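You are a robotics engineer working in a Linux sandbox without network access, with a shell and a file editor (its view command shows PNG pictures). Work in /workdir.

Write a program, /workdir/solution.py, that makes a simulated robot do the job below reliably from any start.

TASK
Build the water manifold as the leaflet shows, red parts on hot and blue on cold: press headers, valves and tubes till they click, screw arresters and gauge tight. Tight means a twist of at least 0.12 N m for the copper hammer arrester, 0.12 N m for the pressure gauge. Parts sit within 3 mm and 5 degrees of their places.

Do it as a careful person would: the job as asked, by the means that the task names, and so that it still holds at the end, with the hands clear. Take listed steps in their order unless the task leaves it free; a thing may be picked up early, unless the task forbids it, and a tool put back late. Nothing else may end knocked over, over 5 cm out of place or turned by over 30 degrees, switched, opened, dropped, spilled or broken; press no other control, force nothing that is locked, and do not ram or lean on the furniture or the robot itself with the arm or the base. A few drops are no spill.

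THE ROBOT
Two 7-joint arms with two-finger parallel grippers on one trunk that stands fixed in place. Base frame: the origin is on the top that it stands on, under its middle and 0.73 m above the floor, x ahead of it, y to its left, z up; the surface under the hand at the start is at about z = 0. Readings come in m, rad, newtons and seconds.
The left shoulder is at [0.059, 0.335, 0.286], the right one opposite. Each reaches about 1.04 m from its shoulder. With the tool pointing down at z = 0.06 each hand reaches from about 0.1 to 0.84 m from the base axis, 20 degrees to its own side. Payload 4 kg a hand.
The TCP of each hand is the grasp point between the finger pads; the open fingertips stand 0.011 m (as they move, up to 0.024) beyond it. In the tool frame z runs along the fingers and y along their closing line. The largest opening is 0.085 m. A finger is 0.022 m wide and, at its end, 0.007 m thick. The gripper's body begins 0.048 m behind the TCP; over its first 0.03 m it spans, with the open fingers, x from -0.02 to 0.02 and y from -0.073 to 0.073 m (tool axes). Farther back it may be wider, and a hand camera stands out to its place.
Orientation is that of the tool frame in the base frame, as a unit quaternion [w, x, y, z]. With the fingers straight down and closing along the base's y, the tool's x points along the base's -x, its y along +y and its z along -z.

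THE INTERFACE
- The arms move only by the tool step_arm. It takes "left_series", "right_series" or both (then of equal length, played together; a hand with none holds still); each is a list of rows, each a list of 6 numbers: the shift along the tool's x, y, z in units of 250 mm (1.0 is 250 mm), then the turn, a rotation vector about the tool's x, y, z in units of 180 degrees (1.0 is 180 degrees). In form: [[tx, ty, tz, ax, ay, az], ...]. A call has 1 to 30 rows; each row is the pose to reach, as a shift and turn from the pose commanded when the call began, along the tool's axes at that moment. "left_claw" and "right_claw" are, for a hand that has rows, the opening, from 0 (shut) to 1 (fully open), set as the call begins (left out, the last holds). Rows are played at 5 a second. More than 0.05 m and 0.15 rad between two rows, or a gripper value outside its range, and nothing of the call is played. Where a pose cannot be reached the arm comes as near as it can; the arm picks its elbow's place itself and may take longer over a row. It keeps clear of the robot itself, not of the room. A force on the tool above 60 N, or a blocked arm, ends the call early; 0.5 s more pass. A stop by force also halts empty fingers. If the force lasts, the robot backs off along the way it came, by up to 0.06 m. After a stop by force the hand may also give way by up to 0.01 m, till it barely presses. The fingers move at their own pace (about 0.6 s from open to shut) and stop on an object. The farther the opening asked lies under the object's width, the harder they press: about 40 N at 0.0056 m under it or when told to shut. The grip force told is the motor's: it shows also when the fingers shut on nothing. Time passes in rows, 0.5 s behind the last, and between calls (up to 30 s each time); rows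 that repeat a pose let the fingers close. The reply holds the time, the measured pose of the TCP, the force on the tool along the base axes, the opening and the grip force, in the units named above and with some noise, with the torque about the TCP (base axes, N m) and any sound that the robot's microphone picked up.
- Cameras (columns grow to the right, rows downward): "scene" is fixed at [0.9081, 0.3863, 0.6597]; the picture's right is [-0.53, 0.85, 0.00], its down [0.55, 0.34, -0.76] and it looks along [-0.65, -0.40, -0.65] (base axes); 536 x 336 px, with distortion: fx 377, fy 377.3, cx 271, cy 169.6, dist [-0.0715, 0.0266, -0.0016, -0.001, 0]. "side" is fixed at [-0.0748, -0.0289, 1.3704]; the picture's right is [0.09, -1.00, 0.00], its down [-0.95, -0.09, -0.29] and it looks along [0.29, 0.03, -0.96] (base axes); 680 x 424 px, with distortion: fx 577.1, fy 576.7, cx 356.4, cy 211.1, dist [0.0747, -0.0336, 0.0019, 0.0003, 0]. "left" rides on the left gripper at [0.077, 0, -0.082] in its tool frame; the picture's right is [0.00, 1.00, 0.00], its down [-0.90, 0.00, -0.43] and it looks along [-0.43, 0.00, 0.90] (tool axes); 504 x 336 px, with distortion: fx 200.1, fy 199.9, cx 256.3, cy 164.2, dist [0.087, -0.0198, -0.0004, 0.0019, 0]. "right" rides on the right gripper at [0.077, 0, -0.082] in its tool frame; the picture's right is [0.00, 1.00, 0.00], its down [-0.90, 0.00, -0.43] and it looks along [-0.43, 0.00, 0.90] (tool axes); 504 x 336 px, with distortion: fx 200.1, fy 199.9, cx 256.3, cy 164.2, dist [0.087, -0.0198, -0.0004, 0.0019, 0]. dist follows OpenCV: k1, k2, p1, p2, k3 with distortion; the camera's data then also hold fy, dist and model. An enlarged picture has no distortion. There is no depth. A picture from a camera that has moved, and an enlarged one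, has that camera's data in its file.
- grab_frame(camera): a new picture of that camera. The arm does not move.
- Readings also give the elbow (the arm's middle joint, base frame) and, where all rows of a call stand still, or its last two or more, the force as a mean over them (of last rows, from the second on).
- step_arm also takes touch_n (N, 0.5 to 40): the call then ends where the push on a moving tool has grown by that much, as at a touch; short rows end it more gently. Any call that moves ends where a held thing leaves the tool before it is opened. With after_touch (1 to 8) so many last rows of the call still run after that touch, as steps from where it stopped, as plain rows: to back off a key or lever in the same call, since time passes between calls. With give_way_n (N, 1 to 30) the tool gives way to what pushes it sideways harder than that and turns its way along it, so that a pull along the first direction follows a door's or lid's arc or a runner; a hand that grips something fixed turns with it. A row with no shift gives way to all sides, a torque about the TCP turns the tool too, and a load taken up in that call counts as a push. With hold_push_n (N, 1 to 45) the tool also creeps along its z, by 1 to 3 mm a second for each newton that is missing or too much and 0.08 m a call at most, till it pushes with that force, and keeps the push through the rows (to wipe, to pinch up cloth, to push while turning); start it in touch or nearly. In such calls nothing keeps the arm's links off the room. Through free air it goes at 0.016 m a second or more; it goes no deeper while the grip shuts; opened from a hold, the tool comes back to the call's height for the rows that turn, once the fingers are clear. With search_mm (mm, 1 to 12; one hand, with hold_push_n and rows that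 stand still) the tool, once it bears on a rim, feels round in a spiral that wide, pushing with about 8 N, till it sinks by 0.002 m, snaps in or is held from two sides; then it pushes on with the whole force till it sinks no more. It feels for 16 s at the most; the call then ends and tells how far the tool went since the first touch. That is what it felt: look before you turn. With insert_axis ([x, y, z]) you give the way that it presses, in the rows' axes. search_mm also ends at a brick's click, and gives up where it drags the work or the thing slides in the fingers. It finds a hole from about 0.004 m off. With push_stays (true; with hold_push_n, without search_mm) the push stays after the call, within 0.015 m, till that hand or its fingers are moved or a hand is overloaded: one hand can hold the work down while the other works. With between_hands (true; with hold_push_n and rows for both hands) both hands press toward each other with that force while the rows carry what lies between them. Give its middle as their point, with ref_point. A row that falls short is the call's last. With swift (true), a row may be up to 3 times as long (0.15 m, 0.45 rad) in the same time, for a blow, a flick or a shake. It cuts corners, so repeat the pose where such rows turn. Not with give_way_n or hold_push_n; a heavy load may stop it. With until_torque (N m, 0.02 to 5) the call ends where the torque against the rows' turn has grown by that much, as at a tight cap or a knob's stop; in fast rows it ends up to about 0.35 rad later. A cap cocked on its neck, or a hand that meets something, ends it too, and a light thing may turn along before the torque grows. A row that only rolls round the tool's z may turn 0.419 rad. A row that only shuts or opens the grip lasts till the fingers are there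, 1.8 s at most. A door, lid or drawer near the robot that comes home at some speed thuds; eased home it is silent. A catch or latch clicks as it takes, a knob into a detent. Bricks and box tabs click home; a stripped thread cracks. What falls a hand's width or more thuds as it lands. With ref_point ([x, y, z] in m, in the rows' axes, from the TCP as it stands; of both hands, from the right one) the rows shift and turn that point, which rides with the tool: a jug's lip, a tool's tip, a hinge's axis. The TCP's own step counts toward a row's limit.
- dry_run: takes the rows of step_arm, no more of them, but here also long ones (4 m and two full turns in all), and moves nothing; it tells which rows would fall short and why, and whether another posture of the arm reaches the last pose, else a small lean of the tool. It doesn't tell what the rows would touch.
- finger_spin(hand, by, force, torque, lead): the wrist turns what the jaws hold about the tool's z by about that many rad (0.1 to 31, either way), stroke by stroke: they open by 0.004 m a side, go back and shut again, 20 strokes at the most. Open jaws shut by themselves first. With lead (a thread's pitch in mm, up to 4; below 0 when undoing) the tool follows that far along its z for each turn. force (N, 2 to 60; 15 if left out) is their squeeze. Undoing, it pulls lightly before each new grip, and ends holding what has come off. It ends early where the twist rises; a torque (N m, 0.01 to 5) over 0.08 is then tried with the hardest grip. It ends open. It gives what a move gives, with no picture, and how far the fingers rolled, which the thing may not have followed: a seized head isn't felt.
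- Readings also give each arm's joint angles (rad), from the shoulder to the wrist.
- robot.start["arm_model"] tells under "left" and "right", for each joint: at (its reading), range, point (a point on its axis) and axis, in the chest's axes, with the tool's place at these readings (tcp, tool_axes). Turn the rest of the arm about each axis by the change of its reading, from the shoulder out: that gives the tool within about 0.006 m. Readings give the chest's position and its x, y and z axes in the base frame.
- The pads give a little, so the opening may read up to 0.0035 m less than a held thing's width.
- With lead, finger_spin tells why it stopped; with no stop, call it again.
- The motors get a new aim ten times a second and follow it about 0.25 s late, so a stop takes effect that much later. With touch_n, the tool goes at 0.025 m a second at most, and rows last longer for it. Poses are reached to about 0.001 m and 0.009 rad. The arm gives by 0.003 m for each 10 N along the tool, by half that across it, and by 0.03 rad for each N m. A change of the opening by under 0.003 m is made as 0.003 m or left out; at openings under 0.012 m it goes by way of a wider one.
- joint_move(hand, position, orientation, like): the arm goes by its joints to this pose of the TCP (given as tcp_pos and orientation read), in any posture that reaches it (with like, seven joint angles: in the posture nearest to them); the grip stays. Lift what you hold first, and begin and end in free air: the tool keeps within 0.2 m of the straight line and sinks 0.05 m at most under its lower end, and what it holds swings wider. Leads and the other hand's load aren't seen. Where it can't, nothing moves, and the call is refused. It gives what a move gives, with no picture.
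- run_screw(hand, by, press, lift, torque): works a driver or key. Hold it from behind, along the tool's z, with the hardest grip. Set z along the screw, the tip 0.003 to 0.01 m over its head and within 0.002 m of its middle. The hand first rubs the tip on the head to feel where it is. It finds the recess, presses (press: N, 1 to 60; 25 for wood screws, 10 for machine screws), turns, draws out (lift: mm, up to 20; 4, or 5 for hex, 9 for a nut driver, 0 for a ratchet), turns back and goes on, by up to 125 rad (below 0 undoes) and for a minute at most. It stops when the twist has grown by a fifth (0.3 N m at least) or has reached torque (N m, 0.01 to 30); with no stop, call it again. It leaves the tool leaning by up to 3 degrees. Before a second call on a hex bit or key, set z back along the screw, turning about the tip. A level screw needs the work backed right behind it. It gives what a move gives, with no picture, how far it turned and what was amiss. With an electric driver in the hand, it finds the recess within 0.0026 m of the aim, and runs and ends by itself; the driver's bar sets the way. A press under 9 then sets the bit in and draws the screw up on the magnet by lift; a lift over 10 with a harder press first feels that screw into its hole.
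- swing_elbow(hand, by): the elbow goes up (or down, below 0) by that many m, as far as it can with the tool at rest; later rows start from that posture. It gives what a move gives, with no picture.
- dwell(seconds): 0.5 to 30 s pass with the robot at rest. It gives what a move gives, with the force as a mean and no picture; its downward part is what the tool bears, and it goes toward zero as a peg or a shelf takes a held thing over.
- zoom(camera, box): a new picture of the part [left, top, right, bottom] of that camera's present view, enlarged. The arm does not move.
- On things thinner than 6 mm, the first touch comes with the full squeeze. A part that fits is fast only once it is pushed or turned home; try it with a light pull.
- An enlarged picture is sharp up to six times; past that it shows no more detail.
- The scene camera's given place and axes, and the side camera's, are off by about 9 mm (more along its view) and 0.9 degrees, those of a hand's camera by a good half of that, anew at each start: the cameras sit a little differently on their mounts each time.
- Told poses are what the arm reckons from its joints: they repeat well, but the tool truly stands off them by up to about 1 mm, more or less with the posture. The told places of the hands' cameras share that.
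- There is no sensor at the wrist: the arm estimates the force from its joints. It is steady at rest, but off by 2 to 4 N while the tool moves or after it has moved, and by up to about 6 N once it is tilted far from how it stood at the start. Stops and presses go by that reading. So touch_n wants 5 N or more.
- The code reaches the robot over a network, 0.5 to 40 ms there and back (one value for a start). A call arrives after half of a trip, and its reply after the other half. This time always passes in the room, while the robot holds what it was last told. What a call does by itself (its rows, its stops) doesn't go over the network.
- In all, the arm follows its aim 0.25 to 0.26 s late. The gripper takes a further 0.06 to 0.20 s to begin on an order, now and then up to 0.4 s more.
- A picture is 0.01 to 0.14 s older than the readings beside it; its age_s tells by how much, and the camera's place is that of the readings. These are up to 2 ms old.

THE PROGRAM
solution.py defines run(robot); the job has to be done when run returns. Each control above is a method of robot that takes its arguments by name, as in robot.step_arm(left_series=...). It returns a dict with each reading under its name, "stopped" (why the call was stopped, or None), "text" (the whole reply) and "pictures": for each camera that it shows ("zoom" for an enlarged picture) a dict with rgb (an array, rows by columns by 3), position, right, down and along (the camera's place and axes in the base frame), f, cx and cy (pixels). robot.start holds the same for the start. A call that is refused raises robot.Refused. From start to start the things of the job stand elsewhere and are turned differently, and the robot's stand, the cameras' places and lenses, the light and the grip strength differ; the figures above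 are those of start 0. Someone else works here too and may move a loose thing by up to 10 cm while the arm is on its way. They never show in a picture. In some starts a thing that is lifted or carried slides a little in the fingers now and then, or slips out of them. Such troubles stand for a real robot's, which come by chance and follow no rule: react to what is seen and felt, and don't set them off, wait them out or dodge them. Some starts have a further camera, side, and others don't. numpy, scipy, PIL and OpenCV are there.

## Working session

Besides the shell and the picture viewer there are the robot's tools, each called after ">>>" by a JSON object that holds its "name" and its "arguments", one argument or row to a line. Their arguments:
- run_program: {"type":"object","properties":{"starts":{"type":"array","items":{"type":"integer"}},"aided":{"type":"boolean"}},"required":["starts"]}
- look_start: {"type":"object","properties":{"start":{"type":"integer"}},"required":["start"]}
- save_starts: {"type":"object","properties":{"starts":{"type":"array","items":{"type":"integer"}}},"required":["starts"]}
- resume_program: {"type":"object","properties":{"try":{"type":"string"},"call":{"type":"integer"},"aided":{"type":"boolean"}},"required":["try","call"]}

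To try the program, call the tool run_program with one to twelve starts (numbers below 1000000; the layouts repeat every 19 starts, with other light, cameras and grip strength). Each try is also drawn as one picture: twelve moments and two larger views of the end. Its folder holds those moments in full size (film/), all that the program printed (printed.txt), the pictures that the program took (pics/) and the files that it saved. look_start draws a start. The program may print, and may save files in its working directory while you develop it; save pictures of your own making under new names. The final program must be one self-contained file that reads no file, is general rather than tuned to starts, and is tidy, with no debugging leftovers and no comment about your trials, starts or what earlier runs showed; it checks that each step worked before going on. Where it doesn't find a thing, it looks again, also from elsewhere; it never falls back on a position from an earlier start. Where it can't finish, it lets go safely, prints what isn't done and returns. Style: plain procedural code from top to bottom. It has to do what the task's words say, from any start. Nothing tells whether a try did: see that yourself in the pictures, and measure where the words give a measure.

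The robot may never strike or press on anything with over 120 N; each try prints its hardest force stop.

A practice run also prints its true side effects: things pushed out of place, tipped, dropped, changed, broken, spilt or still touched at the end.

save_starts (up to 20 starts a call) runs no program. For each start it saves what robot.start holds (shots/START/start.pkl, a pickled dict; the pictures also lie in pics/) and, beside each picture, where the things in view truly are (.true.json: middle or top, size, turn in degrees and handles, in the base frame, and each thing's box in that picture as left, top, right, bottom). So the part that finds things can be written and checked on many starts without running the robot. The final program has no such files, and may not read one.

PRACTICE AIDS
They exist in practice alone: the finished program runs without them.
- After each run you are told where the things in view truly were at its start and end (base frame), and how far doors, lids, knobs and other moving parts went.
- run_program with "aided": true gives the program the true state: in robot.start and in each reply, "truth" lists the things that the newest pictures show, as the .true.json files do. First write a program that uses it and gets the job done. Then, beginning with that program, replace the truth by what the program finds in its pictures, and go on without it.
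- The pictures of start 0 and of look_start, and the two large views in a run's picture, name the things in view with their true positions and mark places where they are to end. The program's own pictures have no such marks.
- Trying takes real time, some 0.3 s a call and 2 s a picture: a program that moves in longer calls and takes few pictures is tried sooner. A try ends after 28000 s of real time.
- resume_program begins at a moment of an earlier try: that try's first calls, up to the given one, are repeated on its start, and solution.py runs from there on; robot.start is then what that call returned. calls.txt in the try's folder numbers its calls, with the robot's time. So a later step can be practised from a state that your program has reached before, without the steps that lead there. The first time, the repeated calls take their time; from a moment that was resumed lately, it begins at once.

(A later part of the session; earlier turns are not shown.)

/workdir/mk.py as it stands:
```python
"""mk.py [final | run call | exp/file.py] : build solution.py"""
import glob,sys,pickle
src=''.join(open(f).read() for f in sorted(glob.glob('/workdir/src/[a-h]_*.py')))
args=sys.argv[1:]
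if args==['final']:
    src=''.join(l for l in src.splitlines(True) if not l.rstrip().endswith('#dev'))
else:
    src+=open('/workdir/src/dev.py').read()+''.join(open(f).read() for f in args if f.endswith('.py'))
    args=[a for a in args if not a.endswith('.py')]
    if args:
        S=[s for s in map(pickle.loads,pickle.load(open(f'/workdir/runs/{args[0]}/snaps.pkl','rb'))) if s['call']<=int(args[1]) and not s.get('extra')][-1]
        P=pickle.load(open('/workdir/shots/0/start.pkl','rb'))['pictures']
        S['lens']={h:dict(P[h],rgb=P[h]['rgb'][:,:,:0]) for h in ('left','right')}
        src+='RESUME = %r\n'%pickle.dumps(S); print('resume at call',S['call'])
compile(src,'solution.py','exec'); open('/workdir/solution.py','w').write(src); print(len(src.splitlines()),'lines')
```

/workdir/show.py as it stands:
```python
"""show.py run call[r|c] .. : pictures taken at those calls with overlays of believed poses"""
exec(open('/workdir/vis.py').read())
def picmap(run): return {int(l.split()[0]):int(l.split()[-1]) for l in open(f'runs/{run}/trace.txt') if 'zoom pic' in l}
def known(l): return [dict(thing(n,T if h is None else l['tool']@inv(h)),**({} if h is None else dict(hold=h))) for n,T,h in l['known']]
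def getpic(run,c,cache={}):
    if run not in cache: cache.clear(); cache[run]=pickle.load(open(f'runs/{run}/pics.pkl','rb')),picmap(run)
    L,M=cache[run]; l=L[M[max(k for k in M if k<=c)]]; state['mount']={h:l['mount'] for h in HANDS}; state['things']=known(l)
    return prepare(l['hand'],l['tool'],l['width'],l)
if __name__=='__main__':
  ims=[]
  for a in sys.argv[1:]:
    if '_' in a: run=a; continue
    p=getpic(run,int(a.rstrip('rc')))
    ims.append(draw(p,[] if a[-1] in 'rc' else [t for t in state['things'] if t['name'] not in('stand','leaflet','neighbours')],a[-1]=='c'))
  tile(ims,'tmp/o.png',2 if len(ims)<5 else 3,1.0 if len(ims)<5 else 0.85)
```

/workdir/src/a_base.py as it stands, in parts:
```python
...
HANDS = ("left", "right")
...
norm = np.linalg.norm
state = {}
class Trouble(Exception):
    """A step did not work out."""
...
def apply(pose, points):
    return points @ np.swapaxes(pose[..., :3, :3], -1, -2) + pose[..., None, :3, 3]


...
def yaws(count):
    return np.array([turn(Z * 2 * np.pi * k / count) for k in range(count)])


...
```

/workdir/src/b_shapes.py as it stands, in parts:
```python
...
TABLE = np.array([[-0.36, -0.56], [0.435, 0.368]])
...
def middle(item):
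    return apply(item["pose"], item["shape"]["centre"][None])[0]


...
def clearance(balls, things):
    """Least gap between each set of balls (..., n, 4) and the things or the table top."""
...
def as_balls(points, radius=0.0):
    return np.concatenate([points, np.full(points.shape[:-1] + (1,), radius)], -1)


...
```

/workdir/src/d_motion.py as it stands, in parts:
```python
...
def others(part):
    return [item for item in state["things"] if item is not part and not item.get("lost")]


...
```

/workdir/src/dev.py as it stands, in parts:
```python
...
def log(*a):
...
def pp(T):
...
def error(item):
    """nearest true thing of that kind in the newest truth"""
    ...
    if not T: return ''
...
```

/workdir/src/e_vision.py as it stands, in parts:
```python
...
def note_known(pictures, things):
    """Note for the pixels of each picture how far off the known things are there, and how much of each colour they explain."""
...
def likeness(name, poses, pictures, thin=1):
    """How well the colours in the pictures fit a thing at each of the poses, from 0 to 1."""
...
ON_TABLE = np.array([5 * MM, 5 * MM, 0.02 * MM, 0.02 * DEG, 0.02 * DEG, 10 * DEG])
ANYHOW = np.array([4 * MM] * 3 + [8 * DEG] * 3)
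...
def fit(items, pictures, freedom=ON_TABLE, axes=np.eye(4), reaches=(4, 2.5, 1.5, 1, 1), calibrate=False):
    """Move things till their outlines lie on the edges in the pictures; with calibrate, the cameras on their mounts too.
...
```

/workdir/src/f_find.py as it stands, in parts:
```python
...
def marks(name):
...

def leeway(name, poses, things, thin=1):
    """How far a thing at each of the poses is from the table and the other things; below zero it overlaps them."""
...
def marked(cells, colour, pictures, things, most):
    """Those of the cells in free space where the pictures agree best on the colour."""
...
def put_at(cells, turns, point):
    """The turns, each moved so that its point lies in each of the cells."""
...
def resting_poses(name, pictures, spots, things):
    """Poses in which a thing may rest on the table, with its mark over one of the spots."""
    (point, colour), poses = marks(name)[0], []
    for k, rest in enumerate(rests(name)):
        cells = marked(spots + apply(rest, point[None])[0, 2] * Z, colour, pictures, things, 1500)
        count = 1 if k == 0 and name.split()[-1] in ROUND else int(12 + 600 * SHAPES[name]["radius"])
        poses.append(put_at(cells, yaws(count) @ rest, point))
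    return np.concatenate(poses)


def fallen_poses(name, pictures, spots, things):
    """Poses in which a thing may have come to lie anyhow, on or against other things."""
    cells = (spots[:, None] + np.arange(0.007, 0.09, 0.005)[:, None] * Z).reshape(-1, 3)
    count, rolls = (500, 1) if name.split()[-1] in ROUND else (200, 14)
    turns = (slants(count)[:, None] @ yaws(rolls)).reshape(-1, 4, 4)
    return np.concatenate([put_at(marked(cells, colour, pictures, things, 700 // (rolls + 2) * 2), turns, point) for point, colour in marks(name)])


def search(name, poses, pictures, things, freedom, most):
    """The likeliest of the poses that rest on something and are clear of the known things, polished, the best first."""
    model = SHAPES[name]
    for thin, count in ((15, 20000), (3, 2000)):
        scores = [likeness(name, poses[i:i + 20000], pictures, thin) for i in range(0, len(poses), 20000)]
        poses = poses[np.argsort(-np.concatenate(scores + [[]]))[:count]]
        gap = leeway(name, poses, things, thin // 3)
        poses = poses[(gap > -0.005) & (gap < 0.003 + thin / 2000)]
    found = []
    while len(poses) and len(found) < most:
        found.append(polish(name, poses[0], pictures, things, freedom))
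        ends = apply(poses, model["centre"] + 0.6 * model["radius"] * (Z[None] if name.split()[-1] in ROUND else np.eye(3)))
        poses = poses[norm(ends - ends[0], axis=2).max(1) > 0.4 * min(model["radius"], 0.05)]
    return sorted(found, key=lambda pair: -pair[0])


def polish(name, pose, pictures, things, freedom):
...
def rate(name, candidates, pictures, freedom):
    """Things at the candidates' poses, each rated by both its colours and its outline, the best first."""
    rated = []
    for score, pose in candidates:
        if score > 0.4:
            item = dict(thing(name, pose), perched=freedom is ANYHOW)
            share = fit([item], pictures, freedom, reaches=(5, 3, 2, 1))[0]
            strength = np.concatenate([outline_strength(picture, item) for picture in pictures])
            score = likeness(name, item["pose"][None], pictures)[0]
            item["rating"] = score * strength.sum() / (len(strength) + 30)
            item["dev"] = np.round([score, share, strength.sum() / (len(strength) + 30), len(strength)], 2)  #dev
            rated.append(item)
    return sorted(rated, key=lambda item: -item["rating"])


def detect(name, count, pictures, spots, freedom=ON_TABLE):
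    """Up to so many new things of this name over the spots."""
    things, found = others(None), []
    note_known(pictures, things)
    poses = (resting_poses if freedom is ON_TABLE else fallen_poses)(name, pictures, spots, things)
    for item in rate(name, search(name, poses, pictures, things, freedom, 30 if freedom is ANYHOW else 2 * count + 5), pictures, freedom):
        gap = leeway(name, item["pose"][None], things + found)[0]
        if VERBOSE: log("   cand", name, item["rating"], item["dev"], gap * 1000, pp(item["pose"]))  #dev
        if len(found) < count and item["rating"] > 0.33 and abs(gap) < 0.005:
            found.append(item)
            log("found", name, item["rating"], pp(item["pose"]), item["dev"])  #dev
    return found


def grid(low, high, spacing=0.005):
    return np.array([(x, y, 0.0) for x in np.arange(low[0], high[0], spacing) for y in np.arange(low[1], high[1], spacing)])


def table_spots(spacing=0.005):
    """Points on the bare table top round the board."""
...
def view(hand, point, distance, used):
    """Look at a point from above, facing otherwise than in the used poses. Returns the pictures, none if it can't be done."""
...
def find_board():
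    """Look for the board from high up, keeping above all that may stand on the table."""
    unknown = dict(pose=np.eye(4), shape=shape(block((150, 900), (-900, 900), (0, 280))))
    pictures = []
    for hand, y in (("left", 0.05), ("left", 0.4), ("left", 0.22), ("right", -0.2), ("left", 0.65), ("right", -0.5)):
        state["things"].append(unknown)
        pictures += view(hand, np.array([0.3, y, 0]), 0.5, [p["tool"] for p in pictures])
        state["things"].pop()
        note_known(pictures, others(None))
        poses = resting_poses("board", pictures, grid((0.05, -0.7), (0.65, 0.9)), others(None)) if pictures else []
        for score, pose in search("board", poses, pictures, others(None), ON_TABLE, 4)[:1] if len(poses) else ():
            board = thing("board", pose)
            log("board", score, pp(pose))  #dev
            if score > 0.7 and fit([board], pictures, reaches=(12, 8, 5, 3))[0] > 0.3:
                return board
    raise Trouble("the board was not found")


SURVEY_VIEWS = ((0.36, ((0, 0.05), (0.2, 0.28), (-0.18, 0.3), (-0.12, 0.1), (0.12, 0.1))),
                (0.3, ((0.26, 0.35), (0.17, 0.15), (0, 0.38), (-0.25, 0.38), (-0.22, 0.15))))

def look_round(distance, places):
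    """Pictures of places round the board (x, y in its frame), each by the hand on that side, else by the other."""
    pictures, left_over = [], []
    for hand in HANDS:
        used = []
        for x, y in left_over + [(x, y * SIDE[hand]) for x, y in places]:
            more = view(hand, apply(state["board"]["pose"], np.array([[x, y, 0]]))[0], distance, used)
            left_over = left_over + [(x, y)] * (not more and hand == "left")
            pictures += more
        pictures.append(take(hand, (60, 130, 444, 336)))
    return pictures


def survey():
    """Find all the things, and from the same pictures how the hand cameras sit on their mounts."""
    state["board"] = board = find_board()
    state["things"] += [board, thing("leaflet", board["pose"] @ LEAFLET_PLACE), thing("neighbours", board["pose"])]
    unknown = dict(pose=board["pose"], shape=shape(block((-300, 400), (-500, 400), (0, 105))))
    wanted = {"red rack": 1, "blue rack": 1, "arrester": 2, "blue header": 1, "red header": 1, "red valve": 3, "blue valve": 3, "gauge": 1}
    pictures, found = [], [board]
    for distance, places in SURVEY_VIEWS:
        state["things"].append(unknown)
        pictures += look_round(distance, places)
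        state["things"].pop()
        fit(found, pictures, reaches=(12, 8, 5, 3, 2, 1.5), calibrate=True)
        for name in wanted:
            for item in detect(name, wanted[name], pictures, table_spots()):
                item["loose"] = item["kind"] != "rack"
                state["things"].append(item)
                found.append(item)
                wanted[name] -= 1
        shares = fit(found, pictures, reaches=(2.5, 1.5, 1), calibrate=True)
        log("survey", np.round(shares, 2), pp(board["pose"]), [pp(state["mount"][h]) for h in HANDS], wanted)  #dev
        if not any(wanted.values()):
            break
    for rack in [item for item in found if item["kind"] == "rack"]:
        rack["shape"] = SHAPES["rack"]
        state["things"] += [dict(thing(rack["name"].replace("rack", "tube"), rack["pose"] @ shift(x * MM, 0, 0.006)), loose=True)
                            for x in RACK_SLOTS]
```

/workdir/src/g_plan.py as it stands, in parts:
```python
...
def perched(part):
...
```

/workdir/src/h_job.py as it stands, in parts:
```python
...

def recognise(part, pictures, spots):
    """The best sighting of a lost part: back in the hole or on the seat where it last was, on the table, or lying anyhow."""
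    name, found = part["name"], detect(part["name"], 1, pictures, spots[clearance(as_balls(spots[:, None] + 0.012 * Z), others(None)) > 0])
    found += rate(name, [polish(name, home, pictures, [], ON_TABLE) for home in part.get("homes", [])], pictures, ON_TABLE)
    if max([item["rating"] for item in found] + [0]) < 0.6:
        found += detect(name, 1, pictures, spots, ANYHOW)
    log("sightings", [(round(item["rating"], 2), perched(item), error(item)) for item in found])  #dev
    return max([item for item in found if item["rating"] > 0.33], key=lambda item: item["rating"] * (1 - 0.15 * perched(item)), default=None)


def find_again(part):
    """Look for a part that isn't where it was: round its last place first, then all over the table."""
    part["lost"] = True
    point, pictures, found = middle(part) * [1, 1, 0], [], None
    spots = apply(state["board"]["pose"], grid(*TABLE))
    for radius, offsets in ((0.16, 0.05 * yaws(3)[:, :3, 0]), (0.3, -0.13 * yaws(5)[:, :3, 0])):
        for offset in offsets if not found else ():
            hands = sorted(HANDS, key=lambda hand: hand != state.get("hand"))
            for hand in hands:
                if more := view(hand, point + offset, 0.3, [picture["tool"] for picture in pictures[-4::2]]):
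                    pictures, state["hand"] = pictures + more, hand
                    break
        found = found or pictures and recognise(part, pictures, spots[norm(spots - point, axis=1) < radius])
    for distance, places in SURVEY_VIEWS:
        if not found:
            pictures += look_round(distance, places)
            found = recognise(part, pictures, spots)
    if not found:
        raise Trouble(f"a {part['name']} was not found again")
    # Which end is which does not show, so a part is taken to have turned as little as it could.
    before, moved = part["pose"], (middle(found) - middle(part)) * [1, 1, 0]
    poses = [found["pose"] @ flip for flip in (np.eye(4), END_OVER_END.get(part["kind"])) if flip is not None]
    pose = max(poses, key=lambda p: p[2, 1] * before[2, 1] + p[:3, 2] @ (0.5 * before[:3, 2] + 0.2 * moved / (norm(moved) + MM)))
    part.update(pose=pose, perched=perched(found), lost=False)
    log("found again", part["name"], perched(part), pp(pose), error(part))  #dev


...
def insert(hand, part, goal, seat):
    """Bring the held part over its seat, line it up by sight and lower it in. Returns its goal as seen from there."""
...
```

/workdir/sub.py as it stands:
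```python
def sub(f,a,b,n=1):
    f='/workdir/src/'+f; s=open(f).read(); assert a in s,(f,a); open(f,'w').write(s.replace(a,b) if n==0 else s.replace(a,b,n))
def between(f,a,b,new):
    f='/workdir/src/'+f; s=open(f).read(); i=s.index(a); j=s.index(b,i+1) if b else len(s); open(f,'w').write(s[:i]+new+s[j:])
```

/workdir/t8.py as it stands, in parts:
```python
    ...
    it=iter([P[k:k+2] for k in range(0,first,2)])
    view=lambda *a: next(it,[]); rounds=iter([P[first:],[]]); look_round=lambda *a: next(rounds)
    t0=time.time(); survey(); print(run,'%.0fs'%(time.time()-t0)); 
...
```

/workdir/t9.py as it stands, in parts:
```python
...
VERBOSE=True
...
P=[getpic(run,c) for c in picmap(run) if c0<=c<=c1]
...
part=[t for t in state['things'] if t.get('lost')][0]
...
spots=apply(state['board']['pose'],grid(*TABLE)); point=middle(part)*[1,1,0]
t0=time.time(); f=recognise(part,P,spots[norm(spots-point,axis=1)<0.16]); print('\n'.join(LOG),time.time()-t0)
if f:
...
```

View /workdir/tmp/o.png

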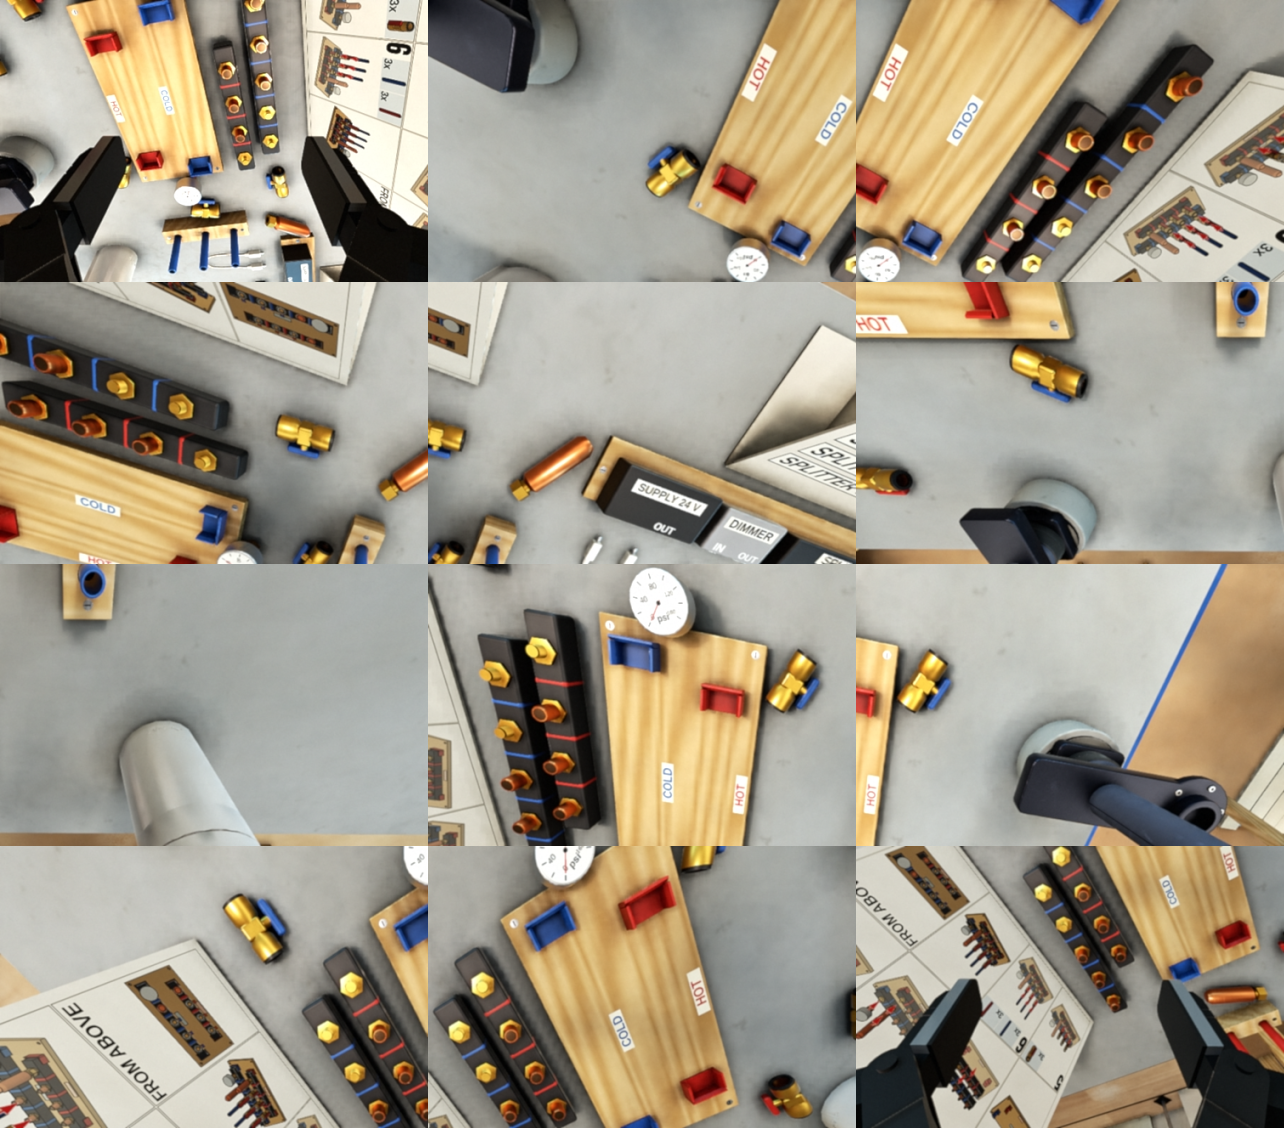

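```bash
cd /workdir && cat > tmp/p1.py <<'E'
import sys; sys.path.insert(0,'/workdir')
from sub import *
f='src/f_find.py'
sub(f,'''    """Poses in which a thing may rest on the table, with its mark over one of the spots."""''','''    """For each way of resting, the poses in which a thing has its mark over one of the spots."""''')
sub(f,'''        poses.append(put_at(cells, yaws(count) @ rest, point))
    return np.concatenate(poses)''','''        poses.append(put_at(cells, yaws(count) @ rest, point))
    return poses''')
sub(f,'''    """Poses in which a thing may have come to lie anyhow, on or against other things."""''','''    """For each of its marks, poses in which a thing may have come to lie anyhow, on or against other things."""''')
sub(f,'''    return np.concatenate([put_at(marked(cells, colour, pictures, things, 700 // (rolls + 2) * 2), turns, point) for point, colour in marks(name)])''',
'''    return [put_at(marked(cells, colour, pictures, things, 700 // (rolls + 2) * 2), turns, point) for point, colour in marks(name)]''')
sub(f,'''    for thin, count in ((15, 20000), (3, 2000)):
        scores = [likeness(name, poses[i:i + 20000], pictures, thin) for i in range(0, len(poses), 20000)]
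        poses = poses[np.argsort(-np.concatenate(scores + [[]]))[:count]]
        gap = leeway(name, poses, things, thin // 3)
''','''    for thin, count in ((15, 20000), (3, 2000)):
        scores = np.concatenate([likeness(name, poses[i:i + 20000], pictures, thin) for i in range(0, len(poses), 20000)] + [[]])
        poses = poses[np.argsort(-scores)[:min(count, (scores > 0.3).sum())]]
        gap = leeway(name, poses, things, thin // 3) if len(poses) else np.zeros(0)
''')
sub(f,'''            share = fit([item], pictures, freedom, reaches=(5, 3, 2, 1))[0]
''','''            fit([item], pictures, freedom, reaches=(5, 3, 2, 1))
''')
sub(f,'''np.round([score, share, strength''','''np.round([score, strength''')
between(f,'def detect(','def grid(','''def detect(name, count, pictures, spots, least, freedom=ON_TABLE):
    """Up to so many new things of this name over the spots, rated at least that well."""
    things, found, candidates = others(None), [], []
    note_known(pictures, things)
    for poses in (resting_poses if freedom is ON_TABLE else fallen_poses)(name, pictures, spots, things):
        candidates += search(name, poses, pictures, things, freedom, 20 if freedom is ANYHOW else 2 * count + 4)
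    for item in rate(name, candidates, pictures, freedom):
        gap = leeway(name, item["pose"][None], things + found)[0]
        if VERBOSE: log("   cand", name, item["rating"], item["dev"], gap * 1000, pp(item["pose"]))  #dev
        if len(found) < count and item["rating"] > least and abs(gap) < 0.005:
            found.append(item)
            log("found", name, item["rating"], pp(item["pose"]), item["dev"])  #dev
    return found


''')
sub(f,'''        poses = resting_poses("board", pictures, grid((0.05, -0.7), (0.65, 0.9)), others(None)) if pictures else []
        for score, pose in search("board", poses, pictures, others(None), ON_TABLE, 4)[:1] if len(poses) else ():''',
'''        poses = resting_poses("board", pictures, grid((0.05, -0.7), (0.65, 0.9)), others(None))[0] if pictures else np.zeros((0, 4, 4))
        for score, pose in search("board", poses, pictures, others(None), ON_TABLE, 4)[:1]:''')
between(f,'SURVEY_VIEWS = ','def look_round','''# Rounds of looking: from how far, at which places, and how well a sighting has to be rated after each.
SURVEY_VIEWS = ((0.36, ((0, 0.05), (0.2, 0.26), (0, 0.32), (-0.2, 0.32), (-0.14, 0.1), (0.14, 0.1)), 0.42),
                (0.3, ((0.26, 0.35), (0.17, 0.15), (0, 0.42), (-0.25, 0.4), (-0.22, 0.15)), 0.34),
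                (0.27, ((0.3, 0.25), (0.12, 0.3), (0, 0.22), (-0.12, 0.25), (-0.1, 0.44), (-0.16, 0.04)), 0.2))


''')
sub(f,'''    for distance, places in SURVEY_VIEWS:
        state''','''    for distance, places, least in SURVEY_VIEWS:
        state''')
sub(f,'''        for name in wanted:
            for item in detect(name, wanted[name], pictures, table_spots()):''','''        for name in [name for name in wanted if wanted[name]]:
            for item in detect(name, wanted[name], pictures, table_spots(), least):''')
sub(f,'''        shares = fit(found, pictures, reaches=(2.5, 1.5, 1), calibrate=True)
        log("survey", np.round(shares, 2), pp''','''        fit(found, pictures, reaches=(2.5, 1.5, 1), calibrate=True)
        log("survey", pp''')
f='src/h_job.py'
between(f,'def recognise(','    # Which end is which','''def recognise(part, pictures, spots, least):
    """The best sighting of a lost part: back in the hole or on the seat where it last was, on the table, or lying anyhow."""
    name, bare = part["name"], spots[clearance(as_balls(spots[:, None] + 0.012 * Z), others(None)) > 0]
    found = detect(name, 1, pictures, bare, least)
    found += rate(name, [polish(name, home, pictures, [], ON_TABLE) for home in part.get("homes", [])], pictures, ON_TABLE)
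    if max([item["rating"] for item in found] + [0]) < 0.5:
        found += detect(name, 1, pictures, spots, least, ANYHOW)
    log("sightings", [(round(item["rating"], 2), perched(item), error(item)) for item in found])  #dev
    return max([item for item in found if item["rating"] > least], key=lambda item: item["rating"] * (1 - 0.15 * perched(item)), default=None)


def find_again(part):
    """Look for a part that isn't where it was: round its last place first, then all over the table."""
    part["lost"] = True
    point, pictures, found = middle(part) * [1, 1, 0], [], None
    spots = apply(state["board"]["pose"], grid(*TABLE))
    for radius, offsets, least in ((0.16, 0.05 * yaws(3)[:, :3, 0], 0.36), (0.3, -0.13 * yaws(5)[:, :3, 0], 0.32)):
        for offset in offsets if not found else ():
            hands = sorted(HANDS, key=lambda hand: hand != state.get("hand"))
            for hand in hands:
                if more := view(hand, point + offset, 0.3, [picture["tool"] for picture in pictures[-4::2]]):
                    pictures, state["hand"] = pictures + more, hand
                    break
        found = found or pictures and recognise(part, pictures, spots[norm(spots - point, axis=1) < radius], least)
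    for distance, places, least in SURVEY_VIEWS:
        if not found:
            pictures += look_round(distance, places)
            found = recognise(part, pictures, spots, min(least, 0.32))
    if not found:
        raise Trouble(f"a {part['name']} was not found again")
''')
sub('t9.py','<0.16]);','<0.16],0.2);')
sub('t8.py',"rounds=iter([P[first:],[]])","rounds=iter([P[first:],[],[]])")
E
python tmp/p1.py && python mk.py && (python t8.py 017_start2 017_start0 > tmp/a.txt 2>&1 &  python t9.py 017_start9 473 479 plan > tmp/b.txt 2>&1; wait); cut -c1-200 tmp/a.txt; grep -v cand tmp/b.txt | cut -c1-200;  grep cand tmp/b.txt | head -8
```

```text
017_start2 138s

   0    0.0 board 0.927 (281.0 25.0 0.0 | 1.4 0.0 0.0)
 
   0    0.0    cand red rack 0.632 [  0.83   0.75   0.76 811.  ] -0.005 (300.6 341.7 -0.0 | 1.1 -0.0 0.0)
 rr 0.63 
   0    0.0    cand red rack 0.607 [  0.8    0.74   0.76 812.  ] -13.000 (300.6 341.7 -0.0 | -178.9 0.0 -0.0)
 
   0    0.0    cand red rack 0.348 [  0.67   0.57   0.52 768.  ] -9.725 (302.2 352.0 -0.0 | -7.7 -0.0 0.0)
 
   0    0.0    cand red rack 0.310 [  0.62   0.58   0.5  742.  ] -13.000 (360.3 343.4 -0.0 | -178.7 -0.0 -0.0)
 
   0    0.0    cand red rack 0.229 [  0.58   0.55   0.39 881.  ] -10.767 (300.2 332.5 -0.0 | 171.8 -0.0 0.0)
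 
   0    0.0    cand red rack 0.169 [  0.55   0.43   0.31 741.  ] -10.485 (357.0 362.0 -0.0 | -160.9 -0.0 0.0)
 
   0    0.0    cand red rack 0.154 [  0.53   0.44   0.29 938.  ] -10.484 (302.4 327.8 -0.0 | 14.8 -0.0 0.0)
 
   0    0.0    cand blue rack 0.703 [   0.83    0.8     0.85 1134.  ] -0.000 (300.3 -288.6 0.0 | -0.0 -0.0 0.0)
 br 0.70 
   0    0.0    cand blue rack 0.682 [   0.81    0.81    0.85 1133.  ] -13.000 (300.3 -288.6 0.0 | 180.0 0.0 -0.0)
 
   0    0.0    cand blue rack 0.353 [   0.73    0.52    0.49 1021.  ] -11.266 (301.7 -301.6 0.0 | 12.6 -0.0 -0.0)
 
   0    0.0    cand blue rack 0.346 [   0.72    0.52    0.48 1023.  ] -12.520 (300.6 -296.1 0.0 | -172.8 0.0 -0.0)
 
   0    0.0    cand blue rack 0.293 [   0.63    0.53    0.47 1168.  ] -9.392 (301.1 -276.6 0.0 | -11.4 -0.0 0.0)
 
   0    0.0    cand blue rack 0.275 [   0.54    0.53    0.51 1051.  ] -12.999 (240.9 -289.1 0.0 | -2.0 -0.0 -0.0)
 
   0    0.0    cand blue rack 0.153 [   0.47    0.39    0.32 1151.  ] -13.000 (299.8 -283.9 0.0 | -164.1 -0.0 0.0)
 
   0    0.0    cand arrester 0.655 [  0.84   0.72   0.78 435.  ] 0.033 (363.7 229.5 13.4 | -155.1 90.0 10.7)
 a0 0.65 
   0    0.0    cand arrester 0.274 [  0.7    0.58   0.39 102.  ] 0.039 (-86.3 -550.8 13.5 | 104.9 90.0 15.3)
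 
   0    0.0    cand arrester 0.256 [  0.6    0.68   0.42 484.  ] -10.325 (403.4 234.0 13.4 | 18.8 90.0 -170.8)
 
   0    0.0    cand arrester 0.251 [  0.84   0.5    0.3  102.  ] 0.039 (-86.3 -564.8 13.5 | 105.0 90.0 15.4)
 
   0    0.0    cand arrester 0.238 [  0.66   0.47   0.36 113.  ] 0.034 (-86.1 8.4 13.4 | 90.0 90.0 180.0)
 
   0    0.0    cand arrester 0.199 [  0.62   0.43   0.32 130.  ] 0.034 (-89.7 -114.1 13.4 | 89.3 90.0 7.0)
 
   0    0.0    cand arrester 0.086 [  0.55   0.41   0.16 481.  ] 0.037 (429.4 -192.0 13.5 | 47.8 90.0 15.3)
 
   0    0.0    cand arrester 0.028 [ 0.54  0.28  0.05 55.  ] 0.039 (-102.8 -574.3 13.5 | -138.5 90.0 172.6)
 
   0    0.0    cand arrester 0.011 [ 0.6   0.12  0.02 59.  ] 0.031 (-35.5 384.7 13.4 | -137.3 90.0 0.0)
 
   0    0.0    cand blue header 0.577 [   0.75    0.71    0.77 2923.  ] -0.003 (482.5 37.0 -0.0 | -0.6 0.0 0.0)
 bh 0.57 
   0    0.0    cand blue header 0.388 [   0.6     0.65    0.65 3105.  ] -14.849 (482.1 -18.0 -0.0 | -1.2 -0.0 -0.0)
 
   0    0.0    cand blue header 0.299 [   0.49    0.58    0.6  2888.  ] -14.671 (484.8 92.2 -0.0 | 178.0 0.0 0.0)
 
   0    0.0    cand blue header 0.259 [   0.46    0.58    0.57 2707.  ] -14.572 (484.5 92.3 -0.0 | -1.3 -0.0 -0.0)
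 
   0    0.0    cand blue header 0.249 [   0.46    0.54    0.54 2477.  ] -14.022 (486.7 147.2 -0.0 | 178.0 0.0 0.0)
 
   0    0.0    cand blue header 0.215 [   0.43    0.51    0.5  2938.  ] -14.642 (480.4 -73.3 0.0 | 178.3 0.0 -0.0)
 
   0    0.0    cand blue header 0.168 [   0.47    0.43    0.36 2323.  ] -14.241 (451.4 35.3 15.3 | 73.5 90.0 69.1)
 
   0    0.0    cand red header 0.662 [   0.79    0.83    0.84 3541.  ] -0.002 (426.1 53.5 -0.0 | 2.2 0.0 -0.0)
 rh 0.66 
   0    0.0    cand red header 0.536 [   0.67    0.77    0.8  3569.  ] -14.981 (426.1 53.5 -0.0 | -177.8 -0.0 0.0)
 
   0    0.0    cand red header 0.425 [   0.62    0.7     0.69 3503.  ] -14.985 (424.0 108.6 -0.0 | -177.7 0.0 0.0)
 
   0    0.0    cand red header 0.366 [   0.55    0.64    0.67 3606.  ] -14.908 (428.4 -1.4 -0.0 | 2.3 0.0 -0.0)
 
   0    0.0    cand red header 0.357 [   0.57    0.66    0.62 3498.  ] -14.850 (424.2 108.7 -0.0 | 2.1 0.0 -0.0)
 
   0    0.0    cand red header 0.151 [   0.42    0.37    0.36 2791.  ] -14.375 (400.5 54.3 15.3 | -74.4 90.0 -73.6)
 
   0    0.0    cand red valve 0.622 [   0.8     0.74    0.78 1733.  ] -0.003 (192.6 145.6 12.6 | -36.0 17.0 90.0)
 rv 0.62 
   0    0.0    cand red valve 0.590 [   0.81    0.74    0.73 1247.  ] -0.004 (387.7 238.0 12.6 | 81.3 17.0 90.0)
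 rv 0.59 
   0    0.0    cand red valve 0.582 [  0.79   0.86   0.74 552.  ] -0.004 (570.1 308.8 12.6 | -129.6 17.0 90.0)
 rv 0.58 
   0    0.0    cand red valve 0.185 [  0.67   0.57   0.27 462.  ] -8.942 (546.8 323.7 -0.0 | -107.3 -0.0 0.0)
 
   0    0.0    cand red valve 0.167 [  0.61   0.58   0.27 887.  ] -9.168 (421.3 232.9 -0.0 | 66.6 0.0 -0.0)
 
   0    0.0    cand red valve 0.101 [ 0.73  0.34  0.14 78.  ] 0.002 (195.5 -430.4 0.0 | 13.0 -0.0 0.0)
 
   0    0.0    cand red valve 0.096 [ 0.82  0.29  0.12 66.  ] 0.002 (195.7 -429.7 0.0 | -15.8 -0.0 0.0)
 
   0    0.0    cand red valve 0.095 [ 0.77  0.22  0.12 66.  ] 0.002 (195.6 -430.5 0.0 | -38.2 -0.0 0.0)
 
   0    0.0    cand red valve 0.093 [ 0.72  0.23  0.13 80.  ] 0.002 (195.1 -429.7 0.0 | -65.7 0.0 0.0)
 
   0    0.0    cand red valve 0.066 [  0.62   0.27   0.11 105.  ] 0.002 (192.8 -426.9 0.0 | -147.3 0.0 -0.0)
 
   0    0.0    cand red valve 0.013 [ 0.16  0.43  0.08 70.  ] 0.002 (204.2 -413.6 0.0 | -156.3 -0.0 -0.0)
 
   0    0.0    cand blue valve 0.660 [   0.79    0.87    0.83 1168.  ] 0.002 (425.0 -164.2 12.6 | 10.4 17.0 90.0)
 bv 0.66 
   0    0.0    cand blue valve 0.619 [  0.75   0.85   0.82 776.  ] 0.002 (435.0 -265.7 12.6 | -6.8 17.0 90.0)
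 bv 0.61 
   0    0.0    cand blue valve 0.383 [   0.66    0.61    0.58 1119.  ] -9.973 (432.8 -164.5 12.6 | -2.4 17.0 90.0)
 
   0    0.0    cand blue valve 0.259 [  0.6    0.55   0.43 757.  ] -8.087 (446.4 -270.8 12.6 | -32.9 17.0 90.0)
 
   0    0.0    cand blue valve 0.130 [  0.52   0.46   0.25 125.  ] -0.002 (-83.7 -20.3 12.6 | 174.0 17.0 90.0)
 
   0    0.0    cand blue valve 0.101 [ 0.73  0.34  0.14 78.  ] 0.002 (195.5 -430.4 0.0 | 13.0 -0.0 0.0)
 
   0    0.0    cand blue valve 0.096 [ 0.82  0.29  0.12 66.  ] 0.002 (195.7 -429.7 0.0 | -15.8 -0.0 0.0)
 
   0    0.0    cand blue valve 0.095 [ 0.77  0.22  0.12 66.  ] 0.002 (195.6 -430.5 0.0 | -38.2 -0.0 0.0)
 
   0    0.0    cand blue valve 0.093 [ 0.72  0.23  0.13 80.  ] 0.002 (195.1 -429.7 0.0 | -65.7 0.0 0.0)
 
   0    0.0    cand blue valve 0.066 [  0.62   0.27   0.11 105.  ] 0.002 (192.8 -426.9 0.0 | -147.3 0.0 -0.0)
 
   0    0.0    cand blue valve 0.013 [ 0.16  0.43  0.08 70.  ] 0.002 (204.2 -413.6 0.0 | -156.3 -0.0 -0.0)
 
   0    0.0    cand gauge 0.560 [  0.77   0.57   0.73 298.  ] 0.002 (557.4 -267.0 0.0 | 5.1 -0.0 0.0)
 g0 0.56 
   0    0.0    cand gauge 0.081 [0.69 0.44 0.12 4.  ] -4.659 (344.3 -489.5 24.0 | -1.6 90.0 -11.7)
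 
   0    0.0    cand gauge 0.075 [ 0.53  0.24  0.14 54.  ] -2.002 (415.8 -460.0 0.0 | -6.4 -0.0 0.0)
 
   0    0.0    cand gauge 0.059 [ 0.72  0.48  0.08 27.  ] -4.660 (394.0 -535.4 24.0 | -108.0 90.0 -179.5)
 
   0    0.0    cand gauge 0.037 [ 0.34  0.4   0.11 46.  ] -4.352 (386.8 -459.3 24.0 | 123.4 90.0 29.4)
 
   0    0.0    cand gauge 0.033 [ 0.68  0.34  0.05 27.  ] -4.660 (408.5 -548.6 24.0 | 13.7 90.0 -74.1)
 
   0    0.0    cand gauge 0.026 [ 0.8   0.47  0.03 31.  ] 0.128 (-84.9 -353.5 24.0 | -27.5 90.0 -7.9)
 
   0    0.0 survey [0.91 0.82 0.84 0.93 0.8  0.87 0.81 0.88 0.9  0.91 0.95 0.6 ] (285.6 26.8 -0.0 | 0.0 -0.0 -0.0) ['(72.9 3.2 -86.5 | 90.6 0.1 -25.5)', '(69.3 -1.2 -71.4 | 90.0 0.2 -26.3)'] {'red rac
 
   0    0.0    cand arrester 0.255 [  0.67   0.55   0.38 102.  ] 0.017 (-86.4 -550.3 13.4 | 123.1 90.0 33.9)
 
   0    0.0    cand arrester 0.251 [  0.84   0.49   0.3  102.  ] 0.017 (-86.2 -565.2 13.4 | 113.5 90.0 24.0)
 
   0    0.0    cand arrester 0.225 [  0.63   0.48   0.36 114.  ] 0.007 (-85.0 6.9 13.4 | 90.7 90.0 -179.2)
 
   0    0.0    cand arrester 0.105 [  0.63   0.26   0.17 105.  ] 0.007 (-107.3 -104.7 13.4 | 91.0 90.0 31.0)
 
   0    0.0    cand arrester 0.093 [  0.56   0.25   0.16 122.  ] -0.132 (-120.4 -89.5 13.4 | -162.0 90.0 171.2)
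 
   0    0.0    cand arrester 0.033 [ 0.58  0.22  0.06 50.  ] 0.017 (-104.0 -575.7 13.4 | -154.3 90.0 156.1)
 
   0    0.0    cand arrester 0.012 [ 0.61  0.13  0.02 59.  ] -0.001 (-38.5 385.9 13.4 | -138.1 90.0 0.0)
 
   0    0.0    cand red valve 0.106 [ 0.81  0.31  0.13 82.  ] -0.006 (195.6 -430.1 -0.0 | 2.3 0.0 0.0)
 
   0    0.0    cand red valve 0.089 [ 0.8   0.38  0.11 46.  ] -0.005 (206.5 -423.7 -0.0 | -83.3 0.0 -0.0)
 
   0    0.0    cand red valve 0.078 [ 0.76  0.28  0.1  75.  ] -0.005 (194.1 -429.1 -0.0 | -37.7 -0.0 -0.0)
 
   0    0.0    cand red valve 0.022 [ 0.21  0.24  0.1  91.  ] -0.006 (193.7 -428.7 -0.0 | -135.9 -0.0 -0.0)
 
   0    0.0    cand red valve 0.013 [ 0.16  0.43  0.08 70.  ] -0.006 (203.9 -413.9 -0.0 | -155.7 -0.0 -0.0)
 
   0    0.0    cand blue valve 0.124 [  0.48   0.57   0.26 128.  ] -0.030 (-83.8 -20.3 12.6 | 177.7 17.0 90.0)
 
   0    0.0    cand blue valve 0.106 [ 0.81  0.31  0.13 82.  ] -0.006 (195.6 -430.1 -0.0 | 2.3 0.0 0.0)
 
   0    0.0    cand blue valve 0.089 [ 0.8   0.38  0.11 46.  ] -0.005 (206.5 -423.7 -0.0 | -83.3 0.0 -0.0)
 
   0    0.0    cand blue valve 0.078 [ 0.76  0.28  0.1  75.  ] -0.005 (194.1 -429.1 -0.0 | -37.7 -0.0 -0.0)
 
   0    0.0    cand blue valve 0.022 [ 0.21  0.24  0.1  91.  ] -0.006 (193.7 -428.7 -0.0 | -135.9 -0.0 -0.0)
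 
   0    0.0    cand blue valve 0.013 [ 0.16  0.43  0.08 70.  ] -0.006 (203.9 -413.9 -0.0 | -155.7 -0.0 -0.0)
 
   0    0.0    cand gauge 0.074 [ 0.52  0.22  0.14 54.  ] -1.699 (416.1 -460.0 0.0 | -6.6 -0.0 0.0)
 
   0    0.0    cand gauge 0.052 [ 0.72  0.53  0.07 27.  ] -4.665 (399.9 -539.4 24.0 | -98.0 90.0 -176.7)
 
   0    0.0    cand gauge 0.046 [ 0.64  0.35  0.07 12.  ] -4.664 (349.2 -475.1 24.0 | -13.2 90.0 -6.1)
 
   0    0.0    cand gauge 0.042 [ 0.66  0.27  0.06 45.  ] -4.664 (375.7 -510.4 24.0 | -164.3 90.0 159.6)
 
   0    0.0    cand gauge 0.012 [ 0.72  0.28  0.02 34.  ] 0.106 (-81.8 -346.6 24.0 | -10.2 90.0 0.0)
 
   0    0.0 survey [0.91 0.81 0.84 0.63 0.8  0.87 0.8  0.88 0.9  0.91 0.95 0.6 ] (285.7 26.8 -0.0 | -0.0 -0.0 -0.0) ['(73.0 3.3 -86.5 | 90.6 0.1 -25.5)', '(69.2 -1.2 -71.2 | 90.0 0.2 -26.3)'] {'red ra

017_start6 138s

   0    0.0 board 0.874 (288.0 78.0 0.0 | 1.4 0.0 0.0)
 
 rr 0.64 
 
 
 
 
 
 
 
 
 
 
 
 a0 0.67 
 a0 0.57 
 
 
 
 
 
 
 
 bh 0.60 
 
 
 
 
 
 
 rh 0.65 
 
 
 
 
 
 
 rv 0.67 
 
 rv 0.65 
 
 
 
 
 
 
 
 
 bv 0.69 
 bv 0.64 
 bv 0.58 
 
 
 
 
 
 
 
 
 g0 0.62 
 
 
 
 
 
 
   0    0.0 survey [0.88 0.81 0.94 0.88 0.87 0.91 0.94 0.91 0.94 0.87 0.87 0.61] (285.5 76.4 0.0 | -0.1 -0.0 -0.0) ['(74.1 4.4 -78.4 | 90.2 -0.5 -25.0)', '(75.3 2.5 -78.2 | 89.8 0.0 -26.0)'] {'red rac
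 
 
 
 
 
 
 
 
 
 
 
 
 
 rv 0.58 
 
 
 
 
 
 
 
 
 
 
 
 
 
 
 
 
   0    0.0 survey [0.88 0.8  0.94 0.88 0.86 0.91 0.95 0.91 0.94 0.87 0.88 0.61 0.91] (285.5 76.4 0.0 | -0.1 -0.0 -0.0) ['(74.1 4.4 -78.5 | 90.2 -0.5 -25.0)', '(75.3 2.5 -78.2 | 89.8 0.0 -26.0)'] {'re

   0    0.0    cand red rack 0.640 [  0.82   0.8    0.78 888.  ] -0.024 (300.4 392.3 -0.0 | -179.8 -0.0 0.0)
   0    0.0    cand red rack 0.619 [  0.8    0.8    0.78 888.  ] -13.000 (300.4 392.3 -0.0 | 0.2 0.0 -0.0)
   0    0.0    cand red rack 0.406 [  0.73   0.57   0.56 883.  ] -12.999 (299.4 397.0 -0.0 | -175.5 -0.0 -0.0)
   0    0.0    cand red rack 0.303 [  0.61   0.51   0.5  815.  ] -12.997 (360.5 392.8 -0.0 | -179.8 0.0 -0.0)
   0    0.0    cand red rack 0.258 [  0.63   0.52   0.41 910.  ] -10.486 (298.2 407.6 -0.0 | -165.0 -0.0 0.0)
   0    0.0    cand red rack 0.213 [  0.62   0.39   0.34 694.  ] -12.079 (306.0 416.9 -0.0 | -24.2 -0.0 0.0)
   0    0.0    cand red rack 0.203 [  0.66   0.42   0.31 994.  ] -7.560 (290.7 375.3 -0.0 | 162.4 -0.0 0.0)
   0    0.0    cand blue rack 0.241 [  0.62   0.46   0.39 810.  ] 0.030 (301.7 -215.4 0.0 | -23.6 0.0 0.0)Traceback (most recent call last):
  File "/workdir/tmp/p1.py", line 4, in <module>
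    sub(f,'''    """Poses in which a thing may rest on the table, with its mark over one of the spots."""''','''    """For each way of resting, the poses in which a thing has its mark over one of the spots."""''')
    ~~~^^^^^^^^^^^^^^^^^^^^^^^^^^^^^^^^^^^^^^^^^^^^^^^^^^^^^^^^^^^^^^^^^^^^^^^^^^^^^^^^^^^^^^^^^^^^^^^^^^^^^^^^^^^^^^^^^^^^^^^^^^^^^^^^^^^^^^^^^^^^^^^^^^^^^^^^^^^^^^^^^^^^^^^^^^^^^^^^^^^^^^^^^^^^^^^^^^^^^^^^^^^^^^
  File "/workdir/sub.py", line 2, in sub
    f='/workdir/src/'+f; s=open(f).read(); assert a in s,(f,a); open(f,'w').write(s.replace(a,b) if n==0 else s.replace(a,b,n))
                           ~~~~^^^
FileNotFoundError: [Errno 2] No such file or directory: '/workdir/src/src/f_find.py'
```

```bash
cd /workdir && rm -f tmp/a.txt tmp/b.txt && sed -i "s#f='src/#f='#; s#sub('t9.py'#sub('../t9.py'#; s#sub('t8.py'#sub('../t8.py'#" tmp/p1.py && python tmp/p1.py && python mk.py && (python t8.py 017_start2 017_start0 > tmp/a.txt 2>&1 &  python t9.py 017_start9 473 479 plan > tmp/b.txt 2>&1; wait); cut -c1-200 tmp/a.txt | head -20; grep -v cand tmp/b.txt | cut -c1-200 | head;  grep cand tmp/b.txt | head -8
```

```text
1734 lines
017_start2 71s

   0    0.0 board 0.927 (281.0 25.0 0.0 | 1.4 0.0 0.0)
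 rr 0.63 br 0.70 a0 0.65 bh 0.57 rh 0.66 rv 0.62 rv 0.59 rv 0.58 bv 0.66 bv 0.61 g0 0.56 
   0    0.0 survey (285.6 26.8 -0.0 | 0.0 -0.0 -0.0) ['(72.9 3.2 -86.5 | 90.6 0.1 -25.5)', '(69.3 -1.2 -71.4 | 90.0 0.2 -26.3)'] {'red rack': 0, 'blue rack': 0, 'arrester': 1, 'blue header': 0, 'red h
 a0 0.41 bv 0.52 
   0    0.0 survey (285.7 26.8 -0.0 | -0.0 -0.0 -0.0) ['(72.7 3.4 -86.8 | 90.6 0.1 -25.5)', '(69.3 -1.1 -71.2 | 90.0 0.2 -26.3)'] {'red rack': 0, 'blue rack': 0, 'arrester': 0, 'blue header': 0, 'red 

017_start0 67s

   0    0.0 board 0.941 (292.0 24.0 0.0 | 0.2 0.0 0.0)
 rr 0.67 br 0.45 a0 0.63 a0 0.53 rh 0.49 rv 0.61 rv 0.60 rv 0.54 bv 0.44 bv 0.44 g0 0.49 
   0    0.0 survey (284.3 26.2 0.0 | -0.3 -0.0 -0.0) ['(80.4 -1.5 -79.4 | 90.1 0.3 -25.2)', '(75.2 -5.7 -75.7 | 90.4 -0.1 -24.2)'] {'red rack': 0, 'blue rack': 0, 'arrester': 0, 'blue header': 1, 'red
 bh 0.61 bv 0.62 
   0    0.0 survey (284.4 26.7 -0.0 | -0.0 -0.0 -0.0) ['(80.8 -1.6 -79.3 | 90.0 0.3 -25.2)', '(75.3 -6.0 -74.9 | 90.1 -0.2 -24.4)'] {'red rack': 0, 'blue rack': 0, 'arrester': 0, 'blue header': 0, 're

   0 1215.6 found red valve 0.290 (286.4 79.9 62.6 | -179.5 31.1 -101.9) [  0.61   0.48 704.  ]
   0 1215.6 sightings [(np.float64(0.29), True, '')] 44.037195920944214
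plan_standing inf None None False 0s
plan_shifting 5.7788093091348225 right 0.06 (284.4 46.0 79.0 | 4.0 -14.8 -169.5) 2s
plan_pushing inf None None False 3s
plan_fetching 5.681607712383235 right 0.06 (284.4 46.0 79.0 | -176.0 14.8 169.5) 1s
   0 1215.6    cand red valve 0.298 [  0.58   0.51 628.  ] -7.631 (273.6 9.3 58.5 | 98.6 -40.0 175.0)
   0 1215.6    cand red valve 0.290 [  0.61   0.48 704.  ] 3.473 (286.4 79.9 62.6 | -179.5 31.1 -101.9)
   0 1215.6    cand red valve 0.286 [  0.63   0.45 609.  ] -3.111 (280.3 41.9 14.7 | 104.7 -31.3 -17.9)
   0 1215.6    cand red valve 0.275 [  0.61   0.45 605.  ] -9.035 (283.4 14.8 65.3 | 127.4 -28.1 161.5)
   0 1215.6    cand red valve 0.267 [  0.62   0.43 612.  ] -7.444 (287.7 85.4 15.6 | -112.3 38.9 -2.6)
   0 1215.6    cand red valve 0.258 [  0.59   0.43 704.  ] -8.635 (291.9 80.7 55.2 | -176.1 24.9 -75.9)
   0 1215.6    cand red valve 0.255 [  0.63   0.4  524.  ] -9.030 (280.6 53.8 85.3 | -135.0 24.8 167.2)
   0 1215.6    cand red valve 0.252 [  0.62   0.41 655.  ] -7.819 (290.9 81.3 40.3 | -162.6 19.8 -45.8)
```

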